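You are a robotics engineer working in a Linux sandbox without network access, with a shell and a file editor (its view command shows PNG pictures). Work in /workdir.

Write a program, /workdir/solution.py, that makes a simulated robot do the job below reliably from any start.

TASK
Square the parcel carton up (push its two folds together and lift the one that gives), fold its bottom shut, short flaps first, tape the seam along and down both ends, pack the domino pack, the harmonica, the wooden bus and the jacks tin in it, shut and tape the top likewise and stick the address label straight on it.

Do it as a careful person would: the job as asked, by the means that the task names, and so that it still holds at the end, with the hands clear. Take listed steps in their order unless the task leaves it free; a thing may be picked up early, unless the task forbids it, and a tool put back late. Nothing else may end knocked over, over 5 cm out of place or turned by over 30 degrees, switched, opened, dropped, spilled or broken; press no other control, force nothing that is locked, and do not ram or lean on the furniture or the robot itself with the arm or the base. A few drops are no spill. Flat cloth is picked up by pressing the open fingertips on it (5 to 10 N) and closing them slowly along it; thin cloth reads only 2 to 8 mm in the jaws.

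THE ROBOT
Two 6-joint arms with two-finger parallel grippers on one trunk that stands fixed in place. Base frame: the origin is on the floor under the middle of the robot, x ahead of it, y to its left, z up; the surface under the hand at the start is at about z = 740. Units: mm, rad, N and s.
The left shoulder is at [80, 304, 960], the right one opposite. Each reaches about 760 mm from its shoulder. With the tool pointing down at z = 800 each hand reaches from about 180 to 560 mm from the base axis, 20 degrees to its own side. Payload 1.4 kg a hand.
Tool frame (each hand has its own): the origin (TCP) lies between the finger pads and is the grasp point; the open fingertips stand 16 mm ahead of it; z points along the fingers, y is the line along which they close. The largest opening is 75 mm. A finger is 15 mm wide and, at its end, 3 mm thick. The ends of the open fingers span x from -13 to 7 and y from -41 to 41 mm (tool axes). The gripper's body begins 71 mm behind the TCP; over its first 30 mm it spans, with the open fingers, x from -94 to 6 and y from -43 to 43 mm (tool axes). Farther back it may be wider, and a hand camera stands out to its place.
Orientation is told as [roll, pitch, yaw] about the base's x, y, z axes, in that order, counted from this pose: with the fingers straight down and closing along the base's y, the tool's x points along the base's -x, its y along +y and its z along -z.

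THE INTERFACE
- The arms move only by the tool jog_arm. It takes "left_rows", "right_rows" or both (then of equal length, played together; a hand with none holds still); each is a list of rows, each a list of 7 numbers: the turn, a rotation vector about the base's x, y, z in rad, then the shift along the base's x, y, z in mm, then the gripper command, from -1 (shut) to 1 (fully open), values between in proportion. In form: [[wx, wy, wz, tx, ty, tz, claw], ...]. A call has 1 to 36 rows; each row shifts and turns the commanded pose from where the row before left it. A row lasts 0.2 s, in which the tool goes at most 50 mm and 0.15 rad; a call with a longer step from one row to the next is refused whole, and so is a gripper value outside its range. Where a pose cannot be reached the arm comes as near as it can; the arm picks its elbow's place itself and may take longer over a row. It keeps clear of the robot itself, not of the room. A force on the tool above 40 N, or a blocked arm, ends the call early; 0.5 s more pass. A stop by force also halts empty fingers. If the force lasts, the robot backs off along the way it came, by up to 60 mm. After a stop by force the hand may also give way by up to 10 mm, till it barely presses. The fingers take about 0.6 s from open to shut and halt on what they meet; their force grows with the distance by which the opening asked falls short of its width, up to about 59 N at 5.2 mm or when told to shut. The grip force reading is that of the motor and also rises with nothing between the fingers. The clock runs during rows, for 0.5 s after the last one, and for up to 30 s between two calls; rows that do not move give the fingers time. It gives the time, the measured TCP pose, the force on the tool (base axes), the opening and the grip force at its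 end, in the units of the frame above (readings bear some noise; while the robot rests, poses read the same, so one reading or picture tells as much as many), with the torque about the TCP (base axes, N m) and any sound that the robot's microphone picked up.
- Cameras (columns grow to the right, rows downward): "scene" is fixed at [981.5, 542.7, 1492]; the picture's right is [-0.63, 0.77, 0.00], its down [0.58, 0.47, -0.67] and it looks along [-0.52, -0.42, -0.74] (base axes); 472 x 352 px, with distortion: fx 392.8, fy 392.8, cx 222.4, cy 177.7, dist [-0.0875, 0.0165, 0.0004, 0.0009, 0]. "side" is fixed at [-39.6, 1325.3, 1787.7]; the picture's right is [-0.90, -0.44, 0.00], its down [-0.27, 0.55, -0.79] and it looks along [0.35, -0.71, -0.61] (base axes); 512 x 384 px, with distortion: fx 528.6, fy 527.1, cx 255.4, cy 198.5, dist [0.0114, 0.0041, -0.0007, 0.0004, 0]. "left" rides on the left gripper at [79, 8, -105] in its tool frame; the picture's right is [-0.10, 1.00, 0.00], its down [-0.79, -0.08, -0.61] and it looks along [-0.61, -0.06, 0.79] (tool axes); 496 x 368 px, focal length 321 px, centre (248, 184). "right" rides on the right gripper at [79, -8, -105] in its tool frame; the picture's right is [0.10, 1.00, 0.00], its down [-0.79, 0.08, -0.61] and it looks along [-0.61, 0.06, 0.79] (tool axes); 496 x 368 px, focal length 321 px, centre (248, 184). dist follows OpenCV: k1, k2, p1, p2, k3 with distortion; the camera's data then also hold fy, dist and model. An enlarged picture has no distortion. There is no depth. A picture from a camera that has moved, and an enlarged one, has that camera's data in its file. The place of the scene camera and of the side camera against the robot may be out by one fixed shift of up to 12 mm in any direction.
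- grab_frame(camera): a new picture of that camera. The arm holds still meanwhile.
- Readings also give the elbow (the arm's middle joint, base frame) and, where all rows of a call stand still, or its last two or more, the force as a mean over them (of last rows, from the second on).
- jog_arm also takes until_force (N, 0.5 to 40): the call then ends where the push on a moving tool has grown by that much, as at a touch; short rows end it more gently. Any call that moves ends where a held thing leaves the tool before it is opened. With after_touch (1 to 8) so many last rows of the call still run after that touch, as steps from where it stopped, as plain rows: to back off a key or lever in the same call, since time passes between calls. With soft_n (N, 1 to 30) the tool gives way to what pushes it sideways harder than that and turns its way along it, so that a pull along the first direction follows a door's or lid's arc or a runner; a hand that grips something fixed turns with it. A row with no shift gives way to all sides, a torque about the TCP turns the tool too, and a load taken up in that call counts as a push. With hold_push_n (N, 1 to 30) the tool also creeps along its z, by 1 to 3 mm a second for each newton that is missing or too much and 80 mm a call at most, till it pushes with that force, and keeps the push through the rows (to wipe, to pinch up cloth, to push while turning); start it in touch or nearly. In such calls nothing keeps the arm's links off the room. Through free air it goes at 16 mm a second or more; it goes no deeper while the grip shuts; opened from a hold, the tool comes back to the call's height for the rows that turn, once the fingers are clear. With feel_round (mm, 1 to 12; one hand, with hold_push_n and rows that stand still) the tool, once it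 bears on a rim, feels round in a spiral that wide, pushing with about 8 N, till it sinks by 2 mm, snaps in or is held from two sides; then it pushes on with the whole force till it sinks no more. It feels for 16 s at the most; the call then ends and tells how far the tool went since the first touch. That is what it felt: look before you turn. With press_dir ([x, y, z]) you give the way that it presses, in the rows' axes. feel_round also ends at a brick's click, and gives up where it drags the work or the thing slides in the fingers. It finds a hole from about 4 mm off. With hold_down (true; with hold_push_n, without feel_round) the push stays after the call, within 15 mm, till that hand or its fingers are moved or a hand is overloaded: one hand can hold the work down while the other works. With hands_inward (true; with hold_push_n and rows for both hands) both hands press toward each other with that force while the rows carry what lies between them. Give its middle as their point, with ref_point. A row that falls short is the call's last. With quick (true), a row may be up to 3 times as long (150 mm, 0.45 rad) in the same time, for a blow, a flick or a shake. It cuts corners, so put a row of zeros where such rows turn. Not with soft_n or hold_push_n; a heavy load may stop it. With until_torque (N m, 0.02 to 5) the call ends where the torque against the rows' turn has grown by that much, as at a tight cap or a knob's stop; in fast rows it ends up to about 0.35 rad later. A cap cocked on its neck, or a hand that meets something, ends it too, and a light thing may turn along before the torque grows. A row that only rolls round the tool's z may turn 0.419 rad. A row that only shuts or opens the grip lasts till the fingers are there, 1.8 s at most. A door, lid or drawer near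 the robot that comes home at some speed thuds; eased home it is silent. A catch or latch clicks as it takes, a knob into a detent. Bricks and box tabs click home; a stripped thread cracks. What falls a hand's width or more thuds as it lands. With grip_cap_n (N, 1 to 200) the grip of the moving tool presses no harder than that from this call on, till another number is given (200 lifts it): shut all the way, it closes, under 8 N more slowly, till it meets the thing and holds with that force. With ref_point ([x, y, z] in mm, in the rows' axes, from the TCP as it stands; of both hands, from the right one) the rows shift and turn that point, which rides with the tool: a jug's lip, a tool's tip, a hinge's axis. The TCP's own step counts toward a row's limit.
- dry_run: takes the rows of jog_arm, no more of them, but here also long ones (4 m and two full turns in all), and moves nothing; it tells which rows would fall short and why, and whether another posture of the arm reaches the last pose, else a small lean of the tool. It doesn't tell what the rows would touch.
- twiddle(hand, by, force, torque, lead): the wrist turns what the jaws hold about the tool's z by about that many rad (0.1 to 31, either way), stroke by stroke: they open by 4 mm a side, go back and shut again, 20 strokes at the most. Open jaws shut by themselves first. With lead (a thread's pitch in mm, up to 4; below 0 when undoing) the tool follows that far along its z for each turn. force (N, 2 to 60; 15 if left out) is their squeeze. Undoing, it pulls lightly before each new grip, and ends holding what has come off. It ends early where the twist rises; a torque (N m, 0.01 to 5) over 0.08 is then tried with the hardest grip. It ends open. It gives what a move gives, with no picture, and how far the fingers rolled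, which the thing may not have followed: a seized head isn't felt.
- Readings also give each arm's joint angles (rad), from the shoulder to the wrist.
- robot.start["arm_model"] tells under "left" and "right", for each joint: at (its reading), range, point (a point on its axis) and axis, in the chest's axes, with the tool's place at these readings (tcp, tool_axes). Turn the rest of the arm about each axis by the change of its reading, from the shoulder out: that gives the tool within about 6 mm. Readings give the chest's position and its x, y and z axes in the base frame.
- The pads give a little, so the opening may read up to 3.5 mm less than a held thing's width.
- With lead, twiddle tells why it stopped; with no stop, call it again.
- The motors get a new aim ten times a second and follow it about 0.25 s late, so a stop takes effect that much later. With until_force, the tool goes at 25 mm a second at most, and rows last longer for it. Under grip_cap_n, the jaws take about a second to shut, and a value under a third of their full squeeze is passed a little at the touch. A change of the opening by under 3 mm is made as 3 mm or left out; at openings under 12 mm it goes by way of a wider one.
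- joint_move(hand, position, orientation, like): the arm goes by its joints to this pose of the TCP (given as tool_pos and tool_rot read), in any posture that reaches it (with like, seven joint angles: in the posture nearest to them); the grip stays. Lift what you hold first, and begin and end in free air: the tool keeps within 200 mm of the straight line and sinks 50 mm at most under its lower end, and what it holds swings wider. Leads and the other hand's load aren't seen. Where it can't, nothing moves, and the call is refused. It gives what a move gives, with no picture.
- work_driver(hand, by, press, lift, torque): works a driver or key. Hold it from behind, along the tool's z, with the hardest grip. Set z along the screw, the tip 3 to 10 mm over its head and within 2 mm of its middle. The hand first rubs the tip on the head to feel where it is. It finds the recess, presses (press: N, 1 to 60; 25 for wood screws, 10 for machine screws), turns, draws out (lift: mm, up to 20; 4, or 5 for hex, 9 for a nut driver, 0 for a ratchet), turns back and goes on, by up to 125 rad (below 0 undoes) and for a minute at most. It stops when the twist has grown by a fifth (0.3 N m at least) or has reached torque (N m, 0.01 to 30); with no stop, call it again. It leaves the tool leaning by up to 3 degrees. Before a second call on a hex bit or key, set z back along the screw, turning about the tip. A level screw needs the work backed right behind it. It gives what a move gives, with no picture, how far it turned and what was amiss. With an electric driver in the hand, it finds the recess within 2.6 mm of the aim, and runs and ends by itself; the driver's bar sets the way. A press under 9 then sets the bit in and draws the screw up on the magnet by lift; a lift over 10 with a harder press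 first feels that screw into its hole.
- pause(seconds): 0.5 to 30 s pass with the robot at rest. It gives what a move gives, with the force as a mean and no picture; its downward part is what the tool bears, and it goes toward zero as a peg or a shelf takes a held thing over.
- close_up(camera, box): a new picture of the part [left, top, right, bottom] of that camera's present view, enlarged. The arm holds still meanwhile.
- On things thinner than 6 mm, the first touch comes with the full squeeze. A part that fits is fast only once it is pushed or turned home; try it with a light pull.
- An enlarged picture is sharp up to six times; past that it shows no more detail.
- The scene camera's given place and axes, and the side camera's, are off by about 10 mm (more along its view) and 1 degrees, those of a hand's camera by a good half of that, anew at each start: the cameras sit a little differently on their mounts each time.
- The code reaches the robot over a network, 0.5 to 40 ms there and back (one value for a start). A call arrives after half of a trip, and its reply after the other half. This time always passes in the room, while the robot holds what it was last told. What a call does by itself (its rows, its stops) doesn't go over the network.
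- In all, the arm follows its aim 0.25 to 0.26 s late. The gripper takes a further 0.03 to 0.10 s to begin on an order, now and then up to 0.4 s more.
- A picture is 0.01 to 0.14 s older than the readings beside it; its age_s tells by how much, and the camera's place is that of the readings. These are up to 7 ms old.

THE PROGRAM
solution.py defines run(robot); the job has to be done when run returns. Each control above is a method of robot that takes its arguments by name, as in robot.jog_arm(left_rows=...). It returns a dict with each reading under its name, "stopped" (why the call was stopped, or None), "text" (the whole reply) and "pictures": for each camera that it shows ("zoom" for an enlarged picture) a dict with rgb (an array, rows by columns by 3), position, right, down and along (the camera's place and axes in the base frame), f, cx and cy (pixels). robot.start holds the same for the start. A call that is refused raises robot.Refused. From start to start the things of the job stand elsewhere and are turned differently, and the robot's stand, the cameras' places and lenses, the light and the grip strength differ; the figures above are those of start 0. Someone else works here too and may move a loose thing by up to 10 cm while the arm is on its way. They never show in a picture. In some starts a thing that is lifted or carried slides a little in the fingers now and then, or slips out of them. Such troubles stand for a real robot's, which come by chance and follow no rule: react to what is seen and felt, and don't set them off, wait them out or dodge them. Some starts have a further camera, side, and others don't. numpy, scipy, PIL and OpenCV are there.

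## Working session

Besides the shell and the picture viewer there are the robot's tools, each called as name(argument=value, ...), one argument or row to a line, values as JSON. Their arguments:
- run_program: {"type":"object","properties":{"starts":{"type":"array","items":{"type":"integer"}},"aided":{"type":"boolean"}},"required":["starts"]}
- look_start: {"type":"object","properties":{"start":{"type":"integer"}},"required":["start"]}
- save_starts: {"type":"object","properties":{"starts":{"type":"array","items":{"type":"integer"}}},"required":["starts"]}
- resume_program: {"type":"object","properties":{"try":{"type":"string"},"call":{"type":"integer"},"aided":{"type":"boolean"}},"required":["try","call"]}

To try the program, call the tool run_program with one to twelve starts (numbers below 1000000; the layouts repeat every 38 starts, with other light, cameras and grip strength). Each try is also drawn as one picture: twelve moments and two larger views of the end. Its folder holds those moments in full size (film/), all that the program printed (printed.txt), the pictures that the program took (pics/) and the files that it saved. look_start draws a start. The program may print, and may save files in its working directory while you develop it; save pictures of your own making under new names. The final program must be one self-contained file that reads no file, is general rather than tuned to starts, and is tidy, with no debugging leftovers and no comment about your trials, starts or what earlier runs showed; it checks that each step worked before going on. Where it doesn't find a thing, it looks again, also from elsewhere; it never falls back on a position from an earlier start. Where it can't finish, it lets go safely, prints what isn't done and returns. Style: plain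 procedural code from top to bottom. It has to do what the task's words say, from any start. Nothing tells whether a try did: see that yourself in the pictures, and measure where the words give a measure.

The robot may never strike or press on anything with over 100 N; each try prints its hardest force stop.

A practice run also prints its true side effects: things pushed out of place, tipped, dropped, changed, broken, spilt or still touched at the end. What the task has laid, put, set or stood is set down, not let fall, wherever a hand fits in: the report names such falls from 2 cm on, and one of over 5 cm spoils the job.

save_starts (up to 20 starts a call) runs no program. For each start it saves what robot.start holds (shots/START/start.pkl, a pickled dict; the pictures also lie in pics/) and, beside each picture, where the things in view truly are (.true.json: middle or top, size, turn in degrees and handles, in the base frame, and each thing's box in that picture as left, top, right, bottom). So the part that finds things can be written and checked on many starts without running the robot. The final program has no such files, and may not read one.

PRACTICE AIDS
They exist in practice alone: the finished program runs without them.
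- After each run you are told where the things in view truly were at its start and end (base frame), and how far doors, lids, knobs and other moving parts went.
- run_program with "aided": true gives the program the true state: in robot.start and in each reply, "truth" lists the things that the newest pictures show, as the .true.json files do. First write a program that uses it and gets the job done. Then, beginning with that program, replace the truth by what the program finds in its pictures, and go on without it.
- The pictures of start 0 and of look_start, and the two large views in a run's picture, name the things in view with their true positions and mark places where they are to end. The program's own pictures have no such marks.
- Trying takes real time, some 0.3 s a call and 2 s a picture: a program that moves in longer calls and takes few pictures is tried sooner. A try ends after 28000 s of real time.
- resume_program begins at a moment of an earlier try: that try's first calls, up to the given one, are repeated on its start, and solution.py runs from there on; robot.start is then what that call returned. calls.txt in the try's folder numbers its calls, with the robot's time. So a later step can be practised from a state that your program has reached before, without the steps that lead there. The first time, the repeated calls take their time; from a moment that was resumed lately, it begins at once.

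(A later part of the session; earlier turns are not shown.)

```bash
cd /workdir; ls; wc -l src/*; cat src/p1_core.py
```

```text
dev
old
pics
runs
shots
solution.py
src
start0
tools
v
  494 src/p1_core.py
  176 src/p2_camera.py
  114 src/p3_calib.py
  172 src/p4_things.py
  392 src/p5_carton.py
  178 src/p6_tape.py
  193 src/p7_pack.py
  132 src/p8_label.py
  210 src/p9_run.py
 2061 total
"""Square up a flat parcel carton, tape its bottom, pack it, tape its top and label it.

Units are mm, rad and N. A pose is (position, rotation matrix) of a tool. The program first
calibrates both arms and their cameras on the packing board; from then on all poses are true ones
in the frame of that calibration, and only move() and tool_pose() deal with the robot's own figures.
A solid is a list of boxes, each (middle, axes, half sizes).
A step that cannot go on raises RuntimeError.
"""
import re

import cv2
import numpy as np

X, Y, Z = np.eye(3)
HANDS = ("left", "right")
SIDE = {"left": 1, "right": -1}
OTHER = {"left": "right", "right": "left"}

state = {}


def require(condition, complaint):
    if not condition:
        raise RuntimeError(complaint)


# ---------------------------------------------------------------- geometry

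def vec(*values):
    return np.array(values, float)


def norm(v):
    return float(np.linalg.norm(v))


def unit(v):
    return v / norm(v)


def level(v):
    return v * vec(1, 1, 0)


def cross(a, b):
    return vec(a[1] * b[2] - a[2] * b[1], a[2] * b[0] - a[0] * b[2], a[0] * b[1] - a[1] * b[0])


def rot(w):
    """Rotation matrix of a rotation vector."""
    return cv2.Rodrigues(np.asarray(w, float))[0]


def rotvec(R):
    return cv2.Rodrigues(R)[0].ravel()


def axes(x, y, z):
    return np.column_stack([x, y, z])


def heading(angle):
    return vec(np.cos(angle), np.sin(angle), 0)


def azimuth(v):
    return float(np.arctan2(v[1], v[0]))


def wrap(angle, period=2 * np.pi):
    return (angle + period / 2) % period - period / 2


def drum(middle, R, radius, half_height):
    """A cylinder along the third axis of R, as a solid."""
    half = vec(0.985 * radius, 0.264 * radius, half_height)
    return [(middle, R @ rot(Z * k * np.pi / 6), half) for k in range(6)]


def stack(solid):
    return [np.array(part) for part in zip(*solid)]


def distances(points, boxes):
    """Signed distance of each point to the nearest of the stacked boxes."""
    middles, Rs, halves = boxes
    beyond = np.abs((points[None] - middles[:, None]) @ Rs) - halves[:, None]
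    outside = np.sqrt((np.maximum(beyond, 0) ** 2).sum(2))
    return (outside + np.minimum(beyond.max(2), 0)).min(0)


def least_squares(misfit, x, prior, spread, tolerance, rounds=4):
    """Gauss-Newton fit with a Gaussian prior, in which misfits beyond the tolerance count little."""
    for _ in range(rounds):
        r = misfit(x)
        J = np.column_stack([(misfit(x + 1e-3 * step) - r) * 1e3 for step in np.diag(spread)])
        change = np.zeros(len(x))
        for _ in range(6):
            weight = 1 / (1 + ((r + J @ change) / tolerance) ** 2) / 9
            normal = J.T @ (J * weight[:, None]) + np.eye(len(x))
            change = -np.linalg.solve(normal, J.T @ (weight * r) + (x - prior) / spread)
        x = x + change * spread
        if np.abs(change).max() < 0.01:
            break
    return x


# ---------------------------------------------------------------- the arms

DOWN = np.diag([-1.0, 1, -1])
TIP = vec(0, 0, 16)
FULL_OPENING = 75
BASE = {hand: vec(60, 300 * SIDE[hand], 960) for hand in HANDS}
SHOULDER, UPPER_ARM, WRIST = 20, 264, 74
FOREARM, FOREARM_BEND = np.hypot(245, 60), np.arctan2(60, 245)
WRIST_TO_TOOL = vec(44, 0, 166.3)
JOINT_LOW = vec(-2.583, -1.536, 0.035, -1.536, 0.035, -2.059)
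JOINT_HIGH = vec(3.019, 2.059, 3.054, 1.536, 3.107, 2.059)
SERVO_STIFFNESS = vec(250, 220, 220, 11, 12, 9.5)           # N m per rad
LINK_GIVE = np.radians([0, 0.05, 0.07, 0.4, 0.4, 0.4])      # rad per N m, unseen by the motors
LINK_WEIGHTS = vec(0, 6, 12, 4, 4, 7)


def joints_for(hand, p, R):
    """Joint angles that give a pose, and how far they are from the nearest limit."""
    wrist = p - R @ WRIST_TO_TOOL - BASE[hand]
    swing = azimuth(wrist)
    out, fingers = heading(swing), R[:, 2]
    pitch = (np.arctan2(fingers @ out, fingers[2]) + 1) % (2 * np.pi) - 1
    lean = np.arcsin(np.clip(fingers @ cross(Z, out), -1, 1))
    r = wrist @ out - SHOULDER - WRIST * np.sin(pitch)
    h = wrist[2] - WRIST * np.cos(pitch)
    stretch = (r * r + h * h - UPPER_ARM ** 2 - FOREARM ** 2) / (2 * UPPER_ARM * FOREARM)
    bend = np.arccos(np.clip(stretch, -1, 1))
    shoulder = np.arctan2(r, h) - np.arctan2(FOREARM * np.sin(bend), UPPER_ARM + FOREARM * np.cos(bend))
    elbow = bend + FOREARM_BEND
    roll = azimuth((rot(Z * swing) @ rot(Y * (pitch - np.pi)) @ rot(X * lean) @ DOWN).T @ R[:, 0])
    s = SIDE[hand]
    q = vec(-s * swing, shoulder, elbow, pitch - shoulder - elbow, np.pi / 2 + s * lean, -s * roll)
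    return q, min((q - JOINT_LOW).min(), (JOINT_HIGH - q).min(), bend - 0.25 - max(stretch - 1, 0))


def arm_at(hand, q):
    """The tool's pose at these joint angles, with a point on each joint's axis and these axes."""
    s = SIDE[hand]
    swing, pitch = -s * q[0], q[1] + q[2] + q[3]
    out = heading(swing)
    points = [BASE[hand], BASE[hand] + SHOULDER * out]
    for length, slope in ((UPPER_ARM, q[1]), (FOREARM, q[1] + q[2] - FOREARM_BEND), (WRIST, pitch)):
        points.append(points[-1] + length * (out * np.sin(slope) + Z * np.cos(slope)))
    pitched = rot(Z * swing) @ rot(Y * (pitch - np.pi))
    R = pitched @ rot(X * s * (q[4] - np.pi / 2)) @ DOWN @ rot(Z * -s * q[5])
    across = pitched[:, 1]
    directions = np.array([-s * Z, across, across, across, s * pitched[:, 0], -s * R[:, 2]])
    return points[4] + R @ WRIST_TO_TOOL, R, np.array(points + points[4:]), directions


def weight_torques(hand, q):
    """Torque of the arm's own weight about each joint, in N m."""
    p, R, points, directions = arm_at(hand, q)
    middles = np.vstack([(points[:3] + points[1:4]) / 2, points[3:5], p + R @ vec(-40, 0, -95)])
    weights = np.cumsum(LINK_WEIGHTS[::-1])[::-1]
    moments = np.cumsum((middles * LINK_WEIGHTS[:, None])[::-1], 0)[::-1] - points * weights[:, None]
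    return (moments[:, 0] * directions[:, 1] - moments[:, 1] * directions[:, 0]) / 1000


def corrected(hand, q, torques, errors):
    """True pose at the read joint angles; errors holds six joint offsets, then the base's shift."""
    p, R = arm_at(hand, q + errors[:6] + LINK_GIVE * torques)[:2]
    return p + errors[6:9], R


def read_pose(hand):
    roll, pitch, yaw = state["reading"][hand + "_tool_rot"]
    return vec(*state["reading"][hand + "_tool_pos"]), rot(Z * yaw) @ rot(Y * pitch) @ rot(X * roll) @ DOWN


def true_pose(hand, pose):
    q = joints_for(hand, *pose)[0]
    return corrected(hand, q, weight_torques(hand, q), state["errors"][hand])


def tool_pose(hand):
    return true_pose(hand, read_pose(hand))


def tip_place(hand):
    p, R = tool_pose(hand)
    return p + R @ TIP


def motor_joints(hand, pose):
    """The joint readings at which the tool truly has this pose, and their margin to the limits."""
    errors = state["errors"][hand]
    q, margin = joints_for(hand, pose[0] - errors[6:9], pose[1])
    q = q - errors[:6] - LINK_GIVE * weight_torques(hand, q)
    return q, min(margin + 0.03, (q - JOINT_LOW).min(), (JOINT_HIGH - q).min())


def placing(point, R, at=TIP):
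    """The pose with rotation R that has the tool's point `at` on the given point."""
    return point - R @ at, R


def raised(pose, by):
    return pose[0] + Z * by, pose[1]


def backed_off(pose, by):
    return pose[0] - by * pose[1][:, 2], pose[1]


def pushing(hand, pose, force, at=TIP):
    """The pose to ask of the soft arm so that, held up at `pose`, its point `at` exerts the force."""
    shift = state["errors"][hand][6:9]
    q = joints_for(hand, pose[0] - shift, pose[1])[0]
    p, R, points, directions = arm_at(hand, q)
    torques = (np.cross(p + R @ at - points, force) * directions).sum(1) / 1000
    p, R = arm_at(hand, q + torques / SERVO_STIFFNESS)[:2]
    return p + shift, R


def within_reach(hand, pose, margin=0.1):
    """The same fingertip place, with the fingers turned as little as the reach needs."""
    tip = pose[0] + pose[1] @ TIP
    out = unit(level(tip - BASE[hand]))
    for angle in np.arange(0, 1.3, 0.03):
        for axis in (cross(out, Z), out / 2, -out / 2, Z / 2, -Z / 2):
            eased = placing(tip, rot(axis * angle) @ pose[1])
            if motor_joints(hand, eased)[1] >= margin:
                return eased
    return pose


# ---------------------------------------------------------------- keeping clear

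FINGER_LEVELS = ((15, -5, 3), (9, -11, 4), (2, -17, 5.5), (-6, -25, 7), (-14, -32, 10),
                 (-24, -41, 14), (-36, -53, 19), (-48, -72, 25), (-57, -94, 25))     # z, least x, thickness
TRUNK = stack([(vec(0, 0, 827), np.eye(3), vec(151, 425, 28)), (vec(0, 0, 400), np.eye(3), vec(90, 90, 400))])
PARKED = vec(-0.3, -0.05, 1.55, 1.3, np.pi / 2, 0)
UPWARD = vec(0, -0.25, -0.55, 0.6, 0, 0)                     # a change of joint angles that lifts the hand
HAND_HULL = vec([-38, 0, -71, 85], [-17, 0, 18, 45])         # what the robot keeps off its own trunk


def hand_balls(hand, opening):
    """The gripper and its camera as balls (x, y, z, radius) in the tool's frame."""
    balls = []
    for z, least, thickness in FINGER_LEVELS:
        r = thickness / 2
        for x in np.linspace(least + r, 6 - r, 2 + int((6 - least) / (thickness + 6))):
            balls += [(x, s * (opening / 2 + r), z, r) for s in (-1, 1)]
    balls += [(x, y, -79, 13) for x in np.linspace(-83, -5, 4) for y in np.linspace(-34, 34, 4)]
    balls += [(-44, 0, z, 30) for z in (-115, -140, -165)] + [(-85, 0, -113, 14)]
    balls += [(x, 6 * SIDE[hand], -127, 9) for x in (0, 20, 40, 60)] + [(88, 8 * SIDE[hand], -122, 23)]
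    return np.array(balls, float)


def as_balls(solid, pose):
    """A solid that is held, as balls in the frame of the tool's pose."""
    balls = []
    for middle, R, half in solid:
        radius = max(half.min(), 6)
        spots = [np.linspace(-1, 1, 1 + int(1.2 * h / radius - 0.5)) * max(h - radius, 0) for h in half]
        balls += [(*(middle + R @ spot - pose[0]) @ pose[1], 1.1 * radius)
                  for spot in np.stack(np.meshgrid(*spots), -1).reshape(-1, 3)]
    return np.array(balls)


def tool_balls(hand):
    return np.vstack([hand_balls(hand, max(state["opening"][hand], jaw_width(hand))), state["load"][hand]])


def arm_balls(hand, q, tool):
    """The whole arm at the read joint angles as balls; the first eight are its shoulder and upper arm."""
    errors = state["errors"][hand]
    p, R, points, directions = arm_at(hand, q + errors[:6])
    shoulder, elbow, wrist, last = points[1:5]
    motor = directions[4] * SIDE[hand]
    links = [(*(points[0] - Z * drop), 48) for drop in (0, 40)]
    links += [(*(shoulder + (elbow - shoulder) * f), 42) for f in np.linspace(0, 1, 6)]
    links += [(*(elbow + (wrist - elbow) * f), 37) for f in np.linspace(0.17, 1, 6)]
    links += [(*(last + motor * d), 30) for d in (25, 50)] + [(*((wrist + last) / 2 + motor * 30), 32)]
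    balls = np.vstack([links, np.column_stack([p + tool[:, :3] @ R.T, tool[:, 3]])])
    balls[:, :3] += errors[6:9]
    return balls


def present_joints(hand):
    return joints_for(hand, *read_pose(hand))[0]


def balls_gap(a, b):
    squares = (a[:, :3] ** 2).sum(1)[:, None] + (b[:, :3] ** 2).sum(1) - 2 * a[:, :3] @ b[:, :3].T
    return float((np.sqrt(np.maximum(squares, 0)) - a[:, 3:] - b[:, 3]).min())


def obstacles(skip=()):
    return stack([box for name, solid in state["solids"].items() if name not in skip for box in solid])


def own_room(hand, q, balls):
    """Free room between an arm and the robot's own trunk and shoulder, of which the robot keeps wide."""
    p, R = arm_at(hand, q)[:2]
    hull = np.vstack([balls[14:], np.column_stack([p + HAND_HULL[:, :3] @ R.T, HAND_HULL[:, 3]])])
    return min((distances(hull[:, :3], TRUNK) - hull[:, 3]).min(), balls_gap(balls[17:], balls[:8]) - 8)


def clearance(hand, q, tool, boxes, other=None):
    """Free room round an arm at these joint angles."""
    balls = arm_balls(hand, q, tool)
    room = min((distances(balls[4:, :3], boxes) - balls[4:, 3]).min(), own_room(hand, q, balls))
    return room if other is None else min(room, balls_gap(balls, other) - 25)


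# ---------------------------------------------------------------- moving

def command(name, **arguments):
    reply = getattr(state["robot"], name)(**arguments)
    if "left_tool_pos" in reply:
        state["reading"] = reply
    return reply


def resync(*hands):
    """Take a resting, untouched tool's place as the place that it was last sent to."""
    for hand in hands:
        state["aim"][hand] = read_pose(hand)


def play(stations, speed, spin, wait=0, patience=4, **options):
    """Send the hands through stations (position, rotation, opening) given in the robot's own figures.

    A station that proves just out of reach is left out. True if a touch ended the move."""
    rows, aims, legs = {hand: [] for hand in stations}, {hand: [state["aim"][hand]] for hand in stations}, []
    for number, leg in enumerate(zip(*stations.values())):
        steps = {hand: (rotvec(R @ aims[hand][-1][1].T), p - aims[hand][-1][0], opening)
                 for hand, (p, R, opening) in zip(stations, leg)}
        count = int(max(max(norm(w) / spin, norm(d) / speed) for w, d, _ in steps.values())) + 1
        legs += [number] * count
        for hand, (w, d, opening) in steps.items():
            p, R = aims[hand][-1]
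            rows[hand] += [[*(w / count), *(d / count), 2 * opening / FULL_OPENING - 1]] * count
            aims[hand] += [(p + d * k / count, rot(w * k / count) @ R) for k in range(1, count + 1)]
    legs += legs[-1:] * wait
    for hand in stations:
        rows[hand] += [[0] * 6 + rows[hand][-1][6:]] * wait
        aims[hand] += aims[hand][-1:] * wait
        state["opening"][hand] = stations[hand][-1][2]
    for first in range(0, len(legs), 36):
        batch = {hand + "_rows": np.array(rows[hand][first:first + 36]).tolist() for hand in stations}
        reply = command("jog_arm", **batch, **options)
        state["heard"] += " ".join(re.findall(r"heard:.*", reply["text"]))
        if reply["stopped"]:
            resync(*stations)
            require("until_force" in options, reply["stopped"])
            return True
        short = re.search(r"out of reach.*?\(row (\d+)", reply["text"])
        done = min(first + (int(short[1]) if short else 36), len(legs))
        state["aim"].update({hand: aims[hand][done] for hand in stations})
        if short and patience and legs[done - 1] < legs[-1]:
            rest = {hand: path[legs[done - 1] + 1:] for hand, path in stations.items()}
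            return play(rest, speed, spin, wait, patience - 1, **options)
        if short:
            require(all(norm(read_pose(hand)[0] - aims[hand][-1][0]) < 25 for hand in stations), "a pose is out of reach")
            break
    return False


def move(paths, speed=40, spin=0.12, wait=0, opening=None, **options):
    """Move hands along lists of true poses, each with an optional opening. True if a touch ended it."""
    stations = {}
    for hand, path in paths.items():
        stations[hand] = []
        width = state["opening"][hand] if opening is None else opening
        for pose in path:
            q, margin = motor_joints(hand, pose)
            require(margin > -0.1, f"the {hand} hand cannot reach {pose[0].round()}")
            width = pose[2] if len(pose) > 2 else width
            stations[hand].append((*arm_at(hand, np.clip(q, JOINT_LOW + 0.01, JOINT_HIGH - 0.01))[:2], width))
    return play(stations, speed, spin, wait, **options)


def shift(hand, by, speed=40, **options):
    p, R = state["aim"][hand]
    return play({hand: [(p + by, R, state["opening"][hand])]}, speed, 0.12, **options)


def grip(hands, opening, wait=4, **options):
    play({hand: [(*state["aim"][hand], opening)] for hand in hands}, 40, 0.12, wait, **options)


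def jaw_width(hand):
    return state["reading"][hand + "_grip_width"]


def pick_up(hand, name, pose):
    """Note that the hand has taken a thing while at this pose."""
    state["holding"][hand], state["load"][hand] = name, as_balls(state["solids"].pop(name), pose)


def let_go(hand):
    state["holding"][hand], state["load"][hand] = None, np.zeros((0, 4))


def joint_line(a, b):
    """Joint angles from a (left out) to b, close enough together to be checked and followed."""
    count = int(np.abs((b - a) * vec(500, 450, 400, 280, 220, 130)).sum() / 35) + 1
    return [a + (b - a) * k / count for k in range(1, count + 1)]


def find_route(hand, start, goal, other, skip, margin):
    """A way through joint space that keeps clear, by as few and as slight detours as will do."""
    boxes, tool = obstacles(skip), tool_balls(hand)
    ends = [(arm_at(hand, q)[0], clearance(hand, q, tool, boxes, other) - 2) for q in (start, goal)]
    least = min(joints_for(hand, *arm_at(hand, start)[:2])[1], 0) - 0.05
    if ends[1][1] < -4:
        return None

    def is_clear(q):
        p, R = arm_at(hand, q)[:2]
        needed = min([margin] + [room + 0.15 * max(norm(p - end) - 20, 0) for end, room in ends])
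        return clearance(hand, q, tool, boxes, other) >= needed and joints_for(hand, p, R)[1] > least

    chance = np.random.default_rng(0)
    for attempt in range(1500):
        detours = (chance.normal(size=(2, 6)) * 0.4 * chance.random() + chance.random((2, 1)) * UPWARD) * min(attempt / 60, 1)
        shares = vec(0, 1) + chance.random(2) ** 2 * vec(0.4, -0.4)
        vias = [start + (goal - start) * share + detour for share, detour in zip(shares, detours)]
        stops = [start, *np.clip(vias, JOINT_LOW + 0.15, JOINT_HIGH - 0.15), goal] if attempt else [start, goal]
        route = [q for a, b in zip(stops, stops[1:]) for q in joint_line(a, b)]
        if all(map(is_clear, route[::-4] + route)):
            return route
    return None


def travel_joints(goals, speed=45, skip=(), margin=18):
    """Take the hands to these joint angles through free air: together if they can, else in turn."""
    for order in (list(goals), list(goals)[::-1]):
        places, routes = {hand: present_joints(hand) for hand in HANDS}, {}
        for hand in order:
            other = arm_balls(OTHER[hand], places[OTHER[hand]], tool_balls(OTHER[hand]))
            routes[hand] = find_route(hand, places[hand], goals[hand], other, skip, margin)
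            places[hand] = goals[hand]
        if all(routes.values()):
            break
    else:
        require(len(goals) == 2, f"there is no free way for the {hand} hand")
        for hand in HANDS:
            travel_joints({hand: PARKED}, speed, skip, margin)
        for hand in HANDS:
            travel_joints({hand: goals[hand]}, speed, skip, margin)
        return
    longest = max(map(len, routes.values()))
    even = {hand: [route[(k + 1) * len(route) // longest - 1 if (k + 1) * len(route) >= longest else 0]
                   for k in range(longest)] for hand, route in routes.items()}
    tools = {hand: tool_balls(hand) for hand in HANDS}
    together = len(goals) == 2 and all(
        balls_gap(*(arm_balls(hand, even[hand][k], tools[hand]) for hand in HANDS)) > 45 for k in range(longest))
    for group in [even] if together else [{hand: routes[hand]} for hand in order]:
        play({hand: [(*arm_at(hand, q)[:2], state["opening"][hand]) for q in route]
              for hand, route in group.items()}, speed, speed / 320, wait=1)
    resync(*goals)


def travel(goals, opening=None, **options):
    """Take the hands to these true poses through free air."""
    joints = {}
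    for hand, pose in goals.items():
        joints[hand], margin = motor_joints(hand, pose)
        require(margin > 0, f"the {hand} hand cannot reach {pose[0].round()}")
        if opening is not None:
            state["opening"][hand] = opening
    travel_joints(joints, **options)


def park(*hands):
    for hand in hands:
        if norm(present_joints(hand) - PARKED) > 0.2:
            travel_joints({hand: PARKED})


def settle(goals, speed=20):
    """Move to true poses in free air, then make up for what the soft joints have left."""
    for _ in range(2):
        move({hand: [pose] for hand, pose in goals.items()}, speed)
        resync(*goals)


def room_for(hand, pose, boxes, opening):
    """How well a pose can be taken: the free room round the arm, less where a joint nears its limit."""
    q, margin = motor_joints(hand, pose)
    if margin < 0.03:
        return -100
    return min(clearance(hand, q, hand_balls(hand, opening), boxes), 150 * margin)
```

```bash
cd /workdir; cat src/p5_carton.py
```

```text
# ---------------------------------------------------------------- the carton
# A carton is told by its stance and eight figures: x, y, yaw, the angle between its walls, and the
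# folds of the two short and the two long flaps at the end that is worked on.

SQUARE, FLAT_SHEAR = np.pi / 2, 0.035
HALF_LONG, HALF_SHORT = (LONG + CARD) / 2, (SHORT + CARD) / 2
HINGE_RISE = (SHORT_WALL / 2, SHORT_WALL / 2, LONG_WALL / 2, LONG_WALL / 2)
RIM = -LONG_WALL / 2 - FLAP
LOWER_FINGER = vec(0, -FULL_OPENING / 2, 16)


def carton_frame(stance, figures):
    """The carton's middle, its long way, the way across, and the way to the end that is worked on."""
    x, y, yaw, shear = figures[:4]
    along = heading(yaw)
    if stance == "lying":
        return vec(x, y, BOARD_TOP + CARD / 2 + HALF_SHORT * np.sin(shear)), along, Z, cross(Z, along)
    height = LONG_WALL / 2 + (FLAP if stance == "on flaps" else CARD / 2)
    return vec(x, y, BOARD_TOP + height), along, cross(along, Z), Z


def walls(stance, figures):
    """Middle and outward direction of the two short and the two long walls."""
    middle, along, across, _ = carton_frame(stance, figures)
    sine, cosine = np.sin(figures[3]), np.cos(figures[3])
    return ([(middle + s * HALF_LONG * along, s * (along * sine + across * cosine)) for s in (1, -1)]
            + [(middle + s * HALF_SHORT * (across * sine - along * cosine), s * across) for s in (1, -1)])


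def carton_solid(stance, figures):
    up, solid = carton_frame(stance, figures)[3], []
    other_end = SQUARE if stance == "on bottom" else 0
    for (middle, out), rise, length, fold in zip(walls(stance, figures), HINGE_RISE, (SHORT, SHORT, LONG, LONG), figures[4:]):
        edge = cross(up, out)
        solid.append((middle, axes(out, edge, up), vec(CARD / 2, length / 2 + CARD / 2, rise)))
        for way, angle in ((up, fold), (-up, other_end)):
            flap, face = way * np.cos(angle) - out * np.sin(angle), out * np.cos(angle) + way * np.sin(angle)
            solid.append((middle + way * rise + flap * FLAP / 2, axes(face, edge, flap), vec(CARD, length - 6, FLAP) / 2))
    return solid


def expect_carton(stance=None, place=None, yaw=None, shear=None, short=None, long=None):
    """Note what a step should have made of the carton."""
    figures = state["carton"][1].copy()
    for part, value in ((slice(0, 2), place), (2, yaw), (3, shear), (slice(4, 6), short), (slice(6, 8), long)):
        if value is not None:
            figures[part] = value
    state["carton"] = stance or state["carton"][0], figures
    state["solids"]["carton"] = carton_solid(*state["carton"])


def card_signal(view):
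    """The view and its signal for card; as card and wood look alike, the part over the board counts most."""
    over_board = cv2.erode(silhouette(view, board_solid(*state["board"])), np.ones((7, 7)))
    view = dict(view, free=view["free"] * np.where(over_board, 1, 0.25).astype(np.float32))
    card, other = ["card", "shaded card", "orange"], ["board", "white", "black", "steel"]
    return view, np.where(over_board, signal(view, card + ["wood"], other, ["gun"]), signal(view, card, other + ["wood"], ["gun"]))


def fit_carton(views, signals, stance, guess, spread, doubt):
    rough = fit_shape(views, signals, lambda f: carton_solid(stance, [*f, *guess[3:]]), guess[:3], doubt * vec(24, 24, 0.16), 10)[0]
    return stance, fit_shape(views, signals, lambda f: carton_solid(stance, f), vec(*rough, *guess[3:]), spread, 22)[0]


def see_carton(shear=0.0, short=0.0, long=0.0):
    """Measure the carton, which is as expected or still as last seen; the arguments tell how unsure its angles are."""
    guesses, views = [state["carton"], state["seen"]], []
    if guesses[0][0] == guesses[1][0] and (np.abs(guesses[0][1] - guesses[1][1]) < vec(30, 30, *[0.3] * 6)).all():
        guesses.pop()
    for toward, doubt in ((1.2, 1), (0.6, 4), (1.7, 6)):
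        views += look({hand: carton_frame(*state["carton"])[0] + Z * 25 for hand in HANDS}, 450, toward)
        weighted, signals = zip(*map(card_signal, views))
        fits = [fit_carton(weighted, signals, *guess, vec(6, 6, 0.04, shear, short, short, long, long), doubt) for guess in guesses]
        best = max(fits, key=lambda fit: covered(weighted, signals, carton_solid(*fit)))
        report("carton", views, best, likeness(weighted, signals, carton_solid(*best)))
        if likeness(weighted, signals, carton_solid(*best)) > 0.55:
            state["carton"] = state["seen"] = best
            state["views"] = views
            expect_carton()
            return best[1]
    raise RuntimeError("the carton is not where or how it should be")


def carton_place():
    return vec(*state["carton"][1][:2], wrap(state["carton"][1][2], np.pi))


def hinges(kind):
    """Each hand's short or long flap of the standing carton: its hinge's middle, the way out, and its number."""
    numbers = (0, 1) if kind == "short" else (2, 3)
    sides = walls(*state["carton"])
    chosen = {hand: max(numbers, key=lambda k: SIDE[hand] * sides[k][1][1]) for hand in HANDS}
    return {hand: (sides[k][0] + Z * HINGE_RISE[k], sides[k][1], k) for hand, k in chosen.items()}


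def flap_face(hinge, fold):
    """The outward direction of a flap's outer face."""
    return hinge[1] * np.cos(fold) + Z * np.sin(fold)


def on_flap(hinge, fold, radius, gap):
    return hinge[0] + flap_face(hinge, fold + SQUARE) * radius + flap_face(hinge, fold) * gap


def leaning_in(hand, out, lean):
    """Turns a tool that points down so that it leans against a face that looks along `out`."""
    return rot(Z * (azimuth(SIDE[hand] * out) - SQUARE)) @ rot(X * -SIDE[hand] * lean)


def pointing(toward, tilt):
    """Fingers tilted from straight down toward an azimuth."""
    return rot(Z * toward) @ rot(Y * -tilt) @ DOWN


def both(pose_of, *steps):
    return {hand: [pose_of(hand, *step) for step in steps] for hand in HANDS}


def work_place(yaw):
    """Where (x, y, yaw) the carton is put so that the hands reach it and it stays clear of gun and feeder."""
    x, y, _ = state["board"]
    return vec(max(420, x - 92), np.clip(0, y - 70, y + 40 + 60 * np.cos(yaw)), yaw)


def press_down(goals, force, at=TIP):
    """Bring fingertips down on a surface at about these poses; returns by how much it lay higher."""
    move({hand: [pose, pushing(hand, pose, -force * Z, at)] for hand, pose in goals.items()}, 4, wait=1)
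    return {hand: (tool_pose(hand)[0] + tool_pose(hand)[1] @ at - p - R @ at)[2] for hand, (p, R) in goals.items()}


def note_flat(flat):
    state["carton"] = state["seen"] = "lying", raised_tube(flat, FLAT_SHEAR)
    state["solids"]["carton"] = flat_solid(*flat)


def flat_place():
    """Where (x, y, yaw) the lying carton is, or would be if it were folded flat."""
    x, y, yaw, shear = state["carton"][1][:4]
    return vec(*(vec(x, y) - heading(yaw)[:2] * SHORT / 2 * (1 - np.cos(shear))), yaw - SQUARE)


def see_flat():
    """Measure the flat carton."""
    flat, views = flat_place(), []
    for toward, doubt in ((1.0, 1), (0.4, 4)):
        views += look({hand: vec(*flat[:2], BOARD_TOP) + Y * 60 * SIDE[hand] for hand in HANDS}, 360, toward, 1.2)
        weighted, signals = zip(*map(card_signal, views))
        found = fit_shape(weighted, signals, lambda f: flat_solid(*f), flat, vec(25, 25, 0.1) * doubt, 10)[0]
        found, quality = fit_shape(weighted, signals, lambda f: flat_solid(*f), found, vec(4, 4, 0.02), 10)
        report("flat", views, found, quality)
        if quality > 0.8:
            note_flat(found)
            return found
    raise RuntimeError("the flat carton is not to be seen")


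def slide_flat(goal):
    """Slide the flat carton to the goal (x, y, yaw) under two fingertips."""
    start = flat_place()

    def pose(hand, share, force=0, height=0):
        x, y, yaw = start + (goal - start) * share
        spot = vec(x, y, BOARD_TOP + 11 + height) + rot(Z * yaw) @ vec(-10, 120 * SIDE[hand], 0)
        return pushing(hand, within_reach(hand, placing(spot, pointing(-0.4 * SIDE[hand], 0.15))), -force * Z)

    travel({hand: pose(hand, 0, height=45) for hand in HANDS}, opening=0)
    move(both(pose, (0,), (0, 6)), 6, wait=1)
    held = {hand: tip_place(hand) - pose(hand, 0)[0] for hand in HANDS}
    move(both(pose, *[(share, 6) for share in (0.25, 0.5, 0.75, 1)]), 10)
    for _ in range(2):
        lags = {hand: level(pose(hand, 1)[0] + held[hand] - tip_place(hand)) for hand in HANDS}
        play({hand: [(state["aim"][hand][0] + lags[hand], state["aim"][hand][1], 0)] for hand in HANDS}, 8, 0.12)
    here = {hand: tool_pose(hand) for hand in HANDS}
    move({hand: [raised(here[hand], 3), within_reach(hand, raised(here[hand], 50))] for hand in HANDS}, 15)
    note_flat(goal)


def pin_pose(flat, forward, height):
    """The left fingertip at the free rim of the flat carton's lower layer."""
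    Q = rot(Z * flat[2])
    return placing(vec(*flat[:2], BOARD_TOP) + Q @ vec(RIM + forward, 65, height), Q @ rot(Y * -0.65) @ rot(Z * -SQUARE) @ DOWN)


def shovel_pose(flat, inward, height, angle=0.0):
    """One open finger of the right hand at the fold that gives."""
    Q, lean, pitch = rot(Z * flat[2]), np.interp(angle, (0, 0.4), (0.58, 1)), np.interp(angle, (1.4, 1.75), (-0.45, 0.15))
    spot = vec(*flat[:2], BOARD_TOP) + Q @ vec(RIM + 30, inward - (LONG + SHORT) / 2, height)
    return placing(spot, Q @ rot(X * lean) @ rot(Y * pitch) @ DOWN, LOWER_FINGER)


def raised_tube(flat, shear):
    middle = flat[:2] + heading(flat[2] + SQUARE)[:2] * SHORT / 2 * (1 - np.cos(shear))
    return vec(*middle, flat[2] + SQUARE, shear, 0, 0, 0, 0)


def room_to_raise(flat):
    """The free room round both hands and the carton while its fold is raised."""
    boxes = obstacles(("table", "carton"))
    tube = as_balls(flat_solid(*flat) + carton_solid("lying", raised_tube(flat, np.radians(124))), (np.zeros(3), np.eye(3)))
    return min(room_for("left", pin_pose(flat, -12, 0), boxes, 0), distances(tube[:, :3], boxes).min(),
               room_for("right", shovel_pose(flat, -8, 0), boxes, FULL_OPENING),
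               room_for("right", shovel_pose(flat, 28, 55, 0.4), boxes, FULL_OPENING), 100 * (0.32 - abs(flat[2] + 0.08)))


def lift_fold():
    """Hold the lower layer down by its free rim, and raise the fold that gives well past upright."""
    flat, radius, finger = flat_place(), 147, LOWER_FINGER
    Q = rot(Z * flat[2])

    def pin(forward, height):
        return pin_pose(flat, forward, height)

    def shovel(inward, height):
        return shovel_pose(flat, inward, height)

    def lifting(angle):
        r = radius - 17 * min(angle, 0.7) - np.interp(angle, (1.2, 1.6), (0, 5))
        force = Q @ (1.5 * (angle < 1.5) * vec(0, np.cos(angle), -np.sin(angle)) + vec(0, np.sin(angle), np.cos(angle)))
        return pushing("right", shovel_pose(flat, 14 + radius - r * np.cos(angle), 1.5 + r * np.sin(angle), angle), force, finger)

    state["opening"].update(left=0, right=FULL_OPENING)
    travel({"left": pin(-12, 35), "right": shovel(-8, 35)})
    pin_floor = press_down({"left": pin(-12, 0)}, 4)["left"]
    shovel_floor = 4 + press_down({"right": shovel(-8, 4)}, 2.5, finger)["right"]
    settle({"left": pin(-12, pin_floor + 6.5)}, 6)
    move({"left": [pin(8, pin_floor + 6.5), pin(8, pin_floor + 2)]}, 5)
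    move({"left": [pushing("left", tool_pose("left"), Q @ vec(3, 0, -15))]}, 10)
    move({"right": [shovel(-8, shovel_floor + 1), shovel(14, shovel_floor + 1)]}, 5)
    sweep = [lifting(angle) for angle in np.radians([*range(10, 121, 10), 124])]
    move({"right": sweep}, 12)
    command("pause", seconds=8)
    move({"right": sweep[-2:5:-1]}, 12)
    shift("right", Q @ vec(0, -50, 10), 15)
    shift("right", Q @ vec(0, -40, 70))
    p, R = tool_pose("left")
    move({"left": [(p + Q @ vec(-4, 0, 15), R), (p + Q @ vec(-30, 0, 100), R), (p + Q @ vec(-35, 30, 190), R)]}, 25)
    state["carton"] = "lying", raised_tube(flat, 1.25)
    expect_carton()


def stand_up():
    """Take the lying tube by its upper long flap and stand it on its other end."""
    stance, figures = state["carton"]
    shear, yaw, goal, last_yaw = figures[3], figures[2] - SQUARE, work_place(SQUARE)[:2], -0.25
    hinge = walls(stance, figures)[2][0] - heading(yaw) * LONG_WALL / 2

    def holding(hinge, yaw, slope, free):
        frame = rot(Z * yaw) @ rot(Y * slope)
        fingers = vec(np.cos(0.7), np.sin(0.7), 0)
        return hinge - frame @ vec(free, 10, 0), frame @ axes(cross(-Z, fingers), -Z, fingers)

    def tipped(angle, lift):
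        tall, deep = SHORT + CARD, LONG_WALL + FLAP
        out = tall * np.sin(angle) - deep * np.cos(angle) - HALF_SHORT
        height = (tall * np.sin(shear) + CARD / 2) * np.cos(angle) + deep * np.sin(angle) + lift
        return holding(vec(*goal, BOARD_TOP) + rot(Z * last_yaw) @ vec(out, -HALF_SHORT * np.cos(shear), height),
                       last_yaw, min(angle + 0.15, SQUARE), 60)

    p, R = holding(hinge, yaw, 0.6, 52)
    ahead, left = heading(yaw), heading(yaw + SQUARE)
    p = vec(*p[:2], hinge[2] + 6) - 6 * ahead
    park("left")
    travel({"right": (p - 50 * ahead - 40 * left + 50 * Z, R)}, opening=56)
    move({"right": [(p - 35 * ahead - 20 * left, R), (p, R)]}, 25)
    move({"right": [(p + Z * 5, R, 37), (p + Z * 15, R, 19), (p + Z * 35, R, 0), (p + Z * 60, R),
                    (p + Z * 90 - 10 * ahead, R)]}, wait=1, grip_cap_n=200)
    if jaw_width("right") > 1:
        move({"right": [tipped(*step) for step in ((0.75, 15), (0.95, 12), (1.15, 2), (1.3, -1), (1.45, -3), (1.57, -5))]},
             25, 0.1, wait=1)
        expect_carton("on flaps", goal, last_yaw + SQUARE)
    grip(["right"], 45)
    p, R = tool_pose("right")
    move({"right": [within_reach("right", (p - 55 * R[:, 2], R))]})


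def true_up(beyond, back):
    """Hold the standing tube by its short flaps, shear it beyond square so that its creases set, and bring it back."""
    stance, (x, y, yaw, shear) = state["carton"][0], state["carton"][1][:4]
    yaw, goal = wrap(yaw - SQUARE, np.pi) + SQUARE, work_place(SQUARE)[:2]
    rim = carton_frame(*state["carton"])[0][2] + SHORT_WALL / 2 + FLAP

    def pose(hand, place, yaw, shear, height):
        spot = vec(*place, rim + height) + SIDE[hand] * HALF_LONG * heading(yaw)
        return within_reach(hand, (spot, pointing(yaw + shear - np.pi, 0.55)), 0.03)

    travel({hand: pose(hand, (x, y), yaw, shear, 40) for hand in HANDS}, opening=45)
    move(both(pose, ((x, y), yaw, shear, -15)), 20)
    grip(HANDS, 0, 5, grip_cap_n=200)
    if min(map(jaw_width, HANDS)) > 1:
        move(both(pose, *[(goal, 1.36 - 0.3 * (a - SQUARE), a, -13) for a in np.linspace(SQUARE, beyond, 4)]), 15, 0.08)
        command("pause", seconds=8)
        move(both(pose, *[(goal, SQUARE - 0.55 * (a - SQUARE), a, -14) for a in np.linspace(beyond, back, 4)]), 15, 0.08)
        expect_carton(stance, goal, SQUARE, SQUARE)
    grip(HANDS, 45, 5)
    move({hand: [within_reach(hand, raised(tool_pose(hand), 55))] for hand in HANDS})


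def turn_carton(place):
    """Slide and turn the standing carton, held by an upright long flap with the right hand."""
    goal, last_yaw = place[:2], place[2]
    middle, yaw = carton_frame(*state["carton"])[0], wrap(state["carton"][1][2] - 0.8, np.pi) + 0.8

    def pose(share, back=0, lift=0):
        along = heading(yaw + (last_yaw - yaw) * share)
        spot = middle + vec(*(goal - middle[:2]) * share, LONG_WALL / 2 + 60 + lift) + HALF_SHORT * cross(along, Z)
        fingers = along * np.sin(0.7) - Z * np.cos(0.7)
        return within_reach("right", (spot - back * fingers, axes(cross(cross(Z, along), fingers), cross(Z, along), fingers)), 0.03)

    park("left")
    travel({"right": pose(0, 60, 15)}, opening=42)
    move({"right": [pose(0)]}, 25)
    grip(["right"], 0, grip_cap_n=200)
    if jaw_width("right") > 1:
        move({"right": [pose(share, lift=1) for share in np.linspace(0, 1, 6)]}, 20, 0.1)
        expect_carton(place=goal, yaw=last_yaw)
    grip(["right"], 42)
    p, R = tool_pose("right")
    move({"right": [within_reach("right", (p - 60 * R[:, 2], R))]})


def fold_short_flaps(farthest):
    """Fold both short flaps at once, so far past flat that they spring back no higher than flat."""
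    hinge = hinges("short")

    def pose(hand, degrees, force=0, radius=52, gap=0):
        fold, face = np.radians(degrees), flap_face(hinge[hand], np.radians(degrees))
        lean = np.interp(degrees, (0, 45, 90, 120, 150), (1.05, 0.9, 0.72, 0.6, 0.42))
        R = (rot(face * -SIDE[hand] * 0.3 * max(0, 1 - degrees / 60)) @ leaning_in(hand, hinge[hand][1], lean)
             @ rot(Z * -SIDE[hand] * SQUARE) @ DOWN)
        at = vec(np.interp(degrees, (55, 85), (-5, 6)), 0, 16)
        touching = placing(on_flap(hinge[hand], fold, radius, gap + CARD / 2), R, at)
        return within_reach(hand, touching) if gap else pushing(hand, touching, -force * face, at)

    travel({hand: pose(hand, 0, gap=30) for hand in HANDS}, opening=48)
    move(both(pose, *[(a, min(a / 4, 5)) for a in (5, *range(15, farthest - 5, 15), farthest)]), 10)
    command("pause", seconds=6)
    move(both(pose, (135,), (120,), (100,), (80,), (60,), (10, 0, 95, 20)), 15)
    expect_carton(shear=SQUARE, short=SQUARE)


def fold_long_flap(hand):
    """Crease one long flap while the other hand braces the opposite wall."""
    hinge, other = hinges("long"), OTHER[hand]

    def pose(hand, degrees, radius, gap, lean):
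        R = leaning_in(hand, hinge[hand][1], lean) @ rot(Y * -0.24) @ DOWN
        return within_reach(hand, placing(on_flap(hinge[hand], np.radians(degrees), radius, gap + 2.5), R))

    def folding(degrees, gap=0):
        lean = np.interp(degrees, (0, 20, 45, 90), (1.35, 1.25, 0.9, 0.55))
        return pose(hand, degrees, np.interp(degrees, (10, 50), (46, 52)), gap, lean)

    def bracing(gap):
        return pose(other, 0, -9, gap, 1.25)

    travel({each: pose(each, 0, 85, 30, 0.95) for each in HANDS}, opening=0)
    settle({hand: folding(0, 25), other: bracing(25)}, 30)
    move({hand: [folding(0, 3)], other: [bracing(-3)]}, 10)
    move({hand: [folding(a, -3) for a in (10, 20, 35, 50, 70, 85, 97)]}, 10)
    command("pause", seconds=6)
    move({hand: [folding(70), folding(45), folding(20, 25)], other: [bracing(gap) for gap in (10, 25, 25)]}, 15)
    state["carton"][1][4 + hinge[hand][2]] = 0.9
    expect_carton()


def turn_over():
    """Lift the carton between two fingertips near one lower end, so that it swings round, and tip it on its bottom."""
    middle, along = carton_frame(*state["carton"])[:2]
    near, goal = -along * np.sign(along[0]), work_place(0)[:2]
    grasp, reach = middle + 30 * near - 58 * Z, vec(HALF_LONG + CARD / 2 + 30, LONG_WALL / 2 + CARD / 2 + 58)
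    edge = vec(*goal, BOARD_TOP) + near * (HALF_LONG + CARD / 2)

    def pose(hand, point, gap=0, force=0):
        out = SIDE[hand] * cross(near, Z)
        R = leaning_in(hand, out, 0.78) @ rot(Y * -0.24) @ DOWN
        return pushing(hand, placing(point + out * (HALF_SHORT + CARD + gap), R), -force * out)

    def above_edge(angle, lift):
        return edge + (norm(reach) + lift) * (Z * np.cos(angle) - near * np.sin(angle))

    travel({hand: pose(hand, grasp + Z * 20, 30) for hand in HANDS}, opening=0)
    move(both(pose, (grasp, 20), (grasp, 3)), 15)
    move(both(pose, (grasp, 0, 5)), 4, wait=2)
    last = above_edge(np.arctan2(*reach), -2)
    for point in (vec(*grasp[:2], BOARD_TOP + norm(reach) + 15), above_edge(0.15, 15)):
        move(both(pose, (point, 0, 5)), 10, wait=3)
    move(both(pose, *[(above_edge(angle, -2), 0, 5) for angle in (0.2, 0.45, 0.7)], (last, 0, 5)), 8, wait=1)
    move(both(pose, (last,)), 5)
    move(both(pose, (last, 30)), 15)
    expect_carton("on bottom", goal + 20 * near[:2], short=0, long=0)
```

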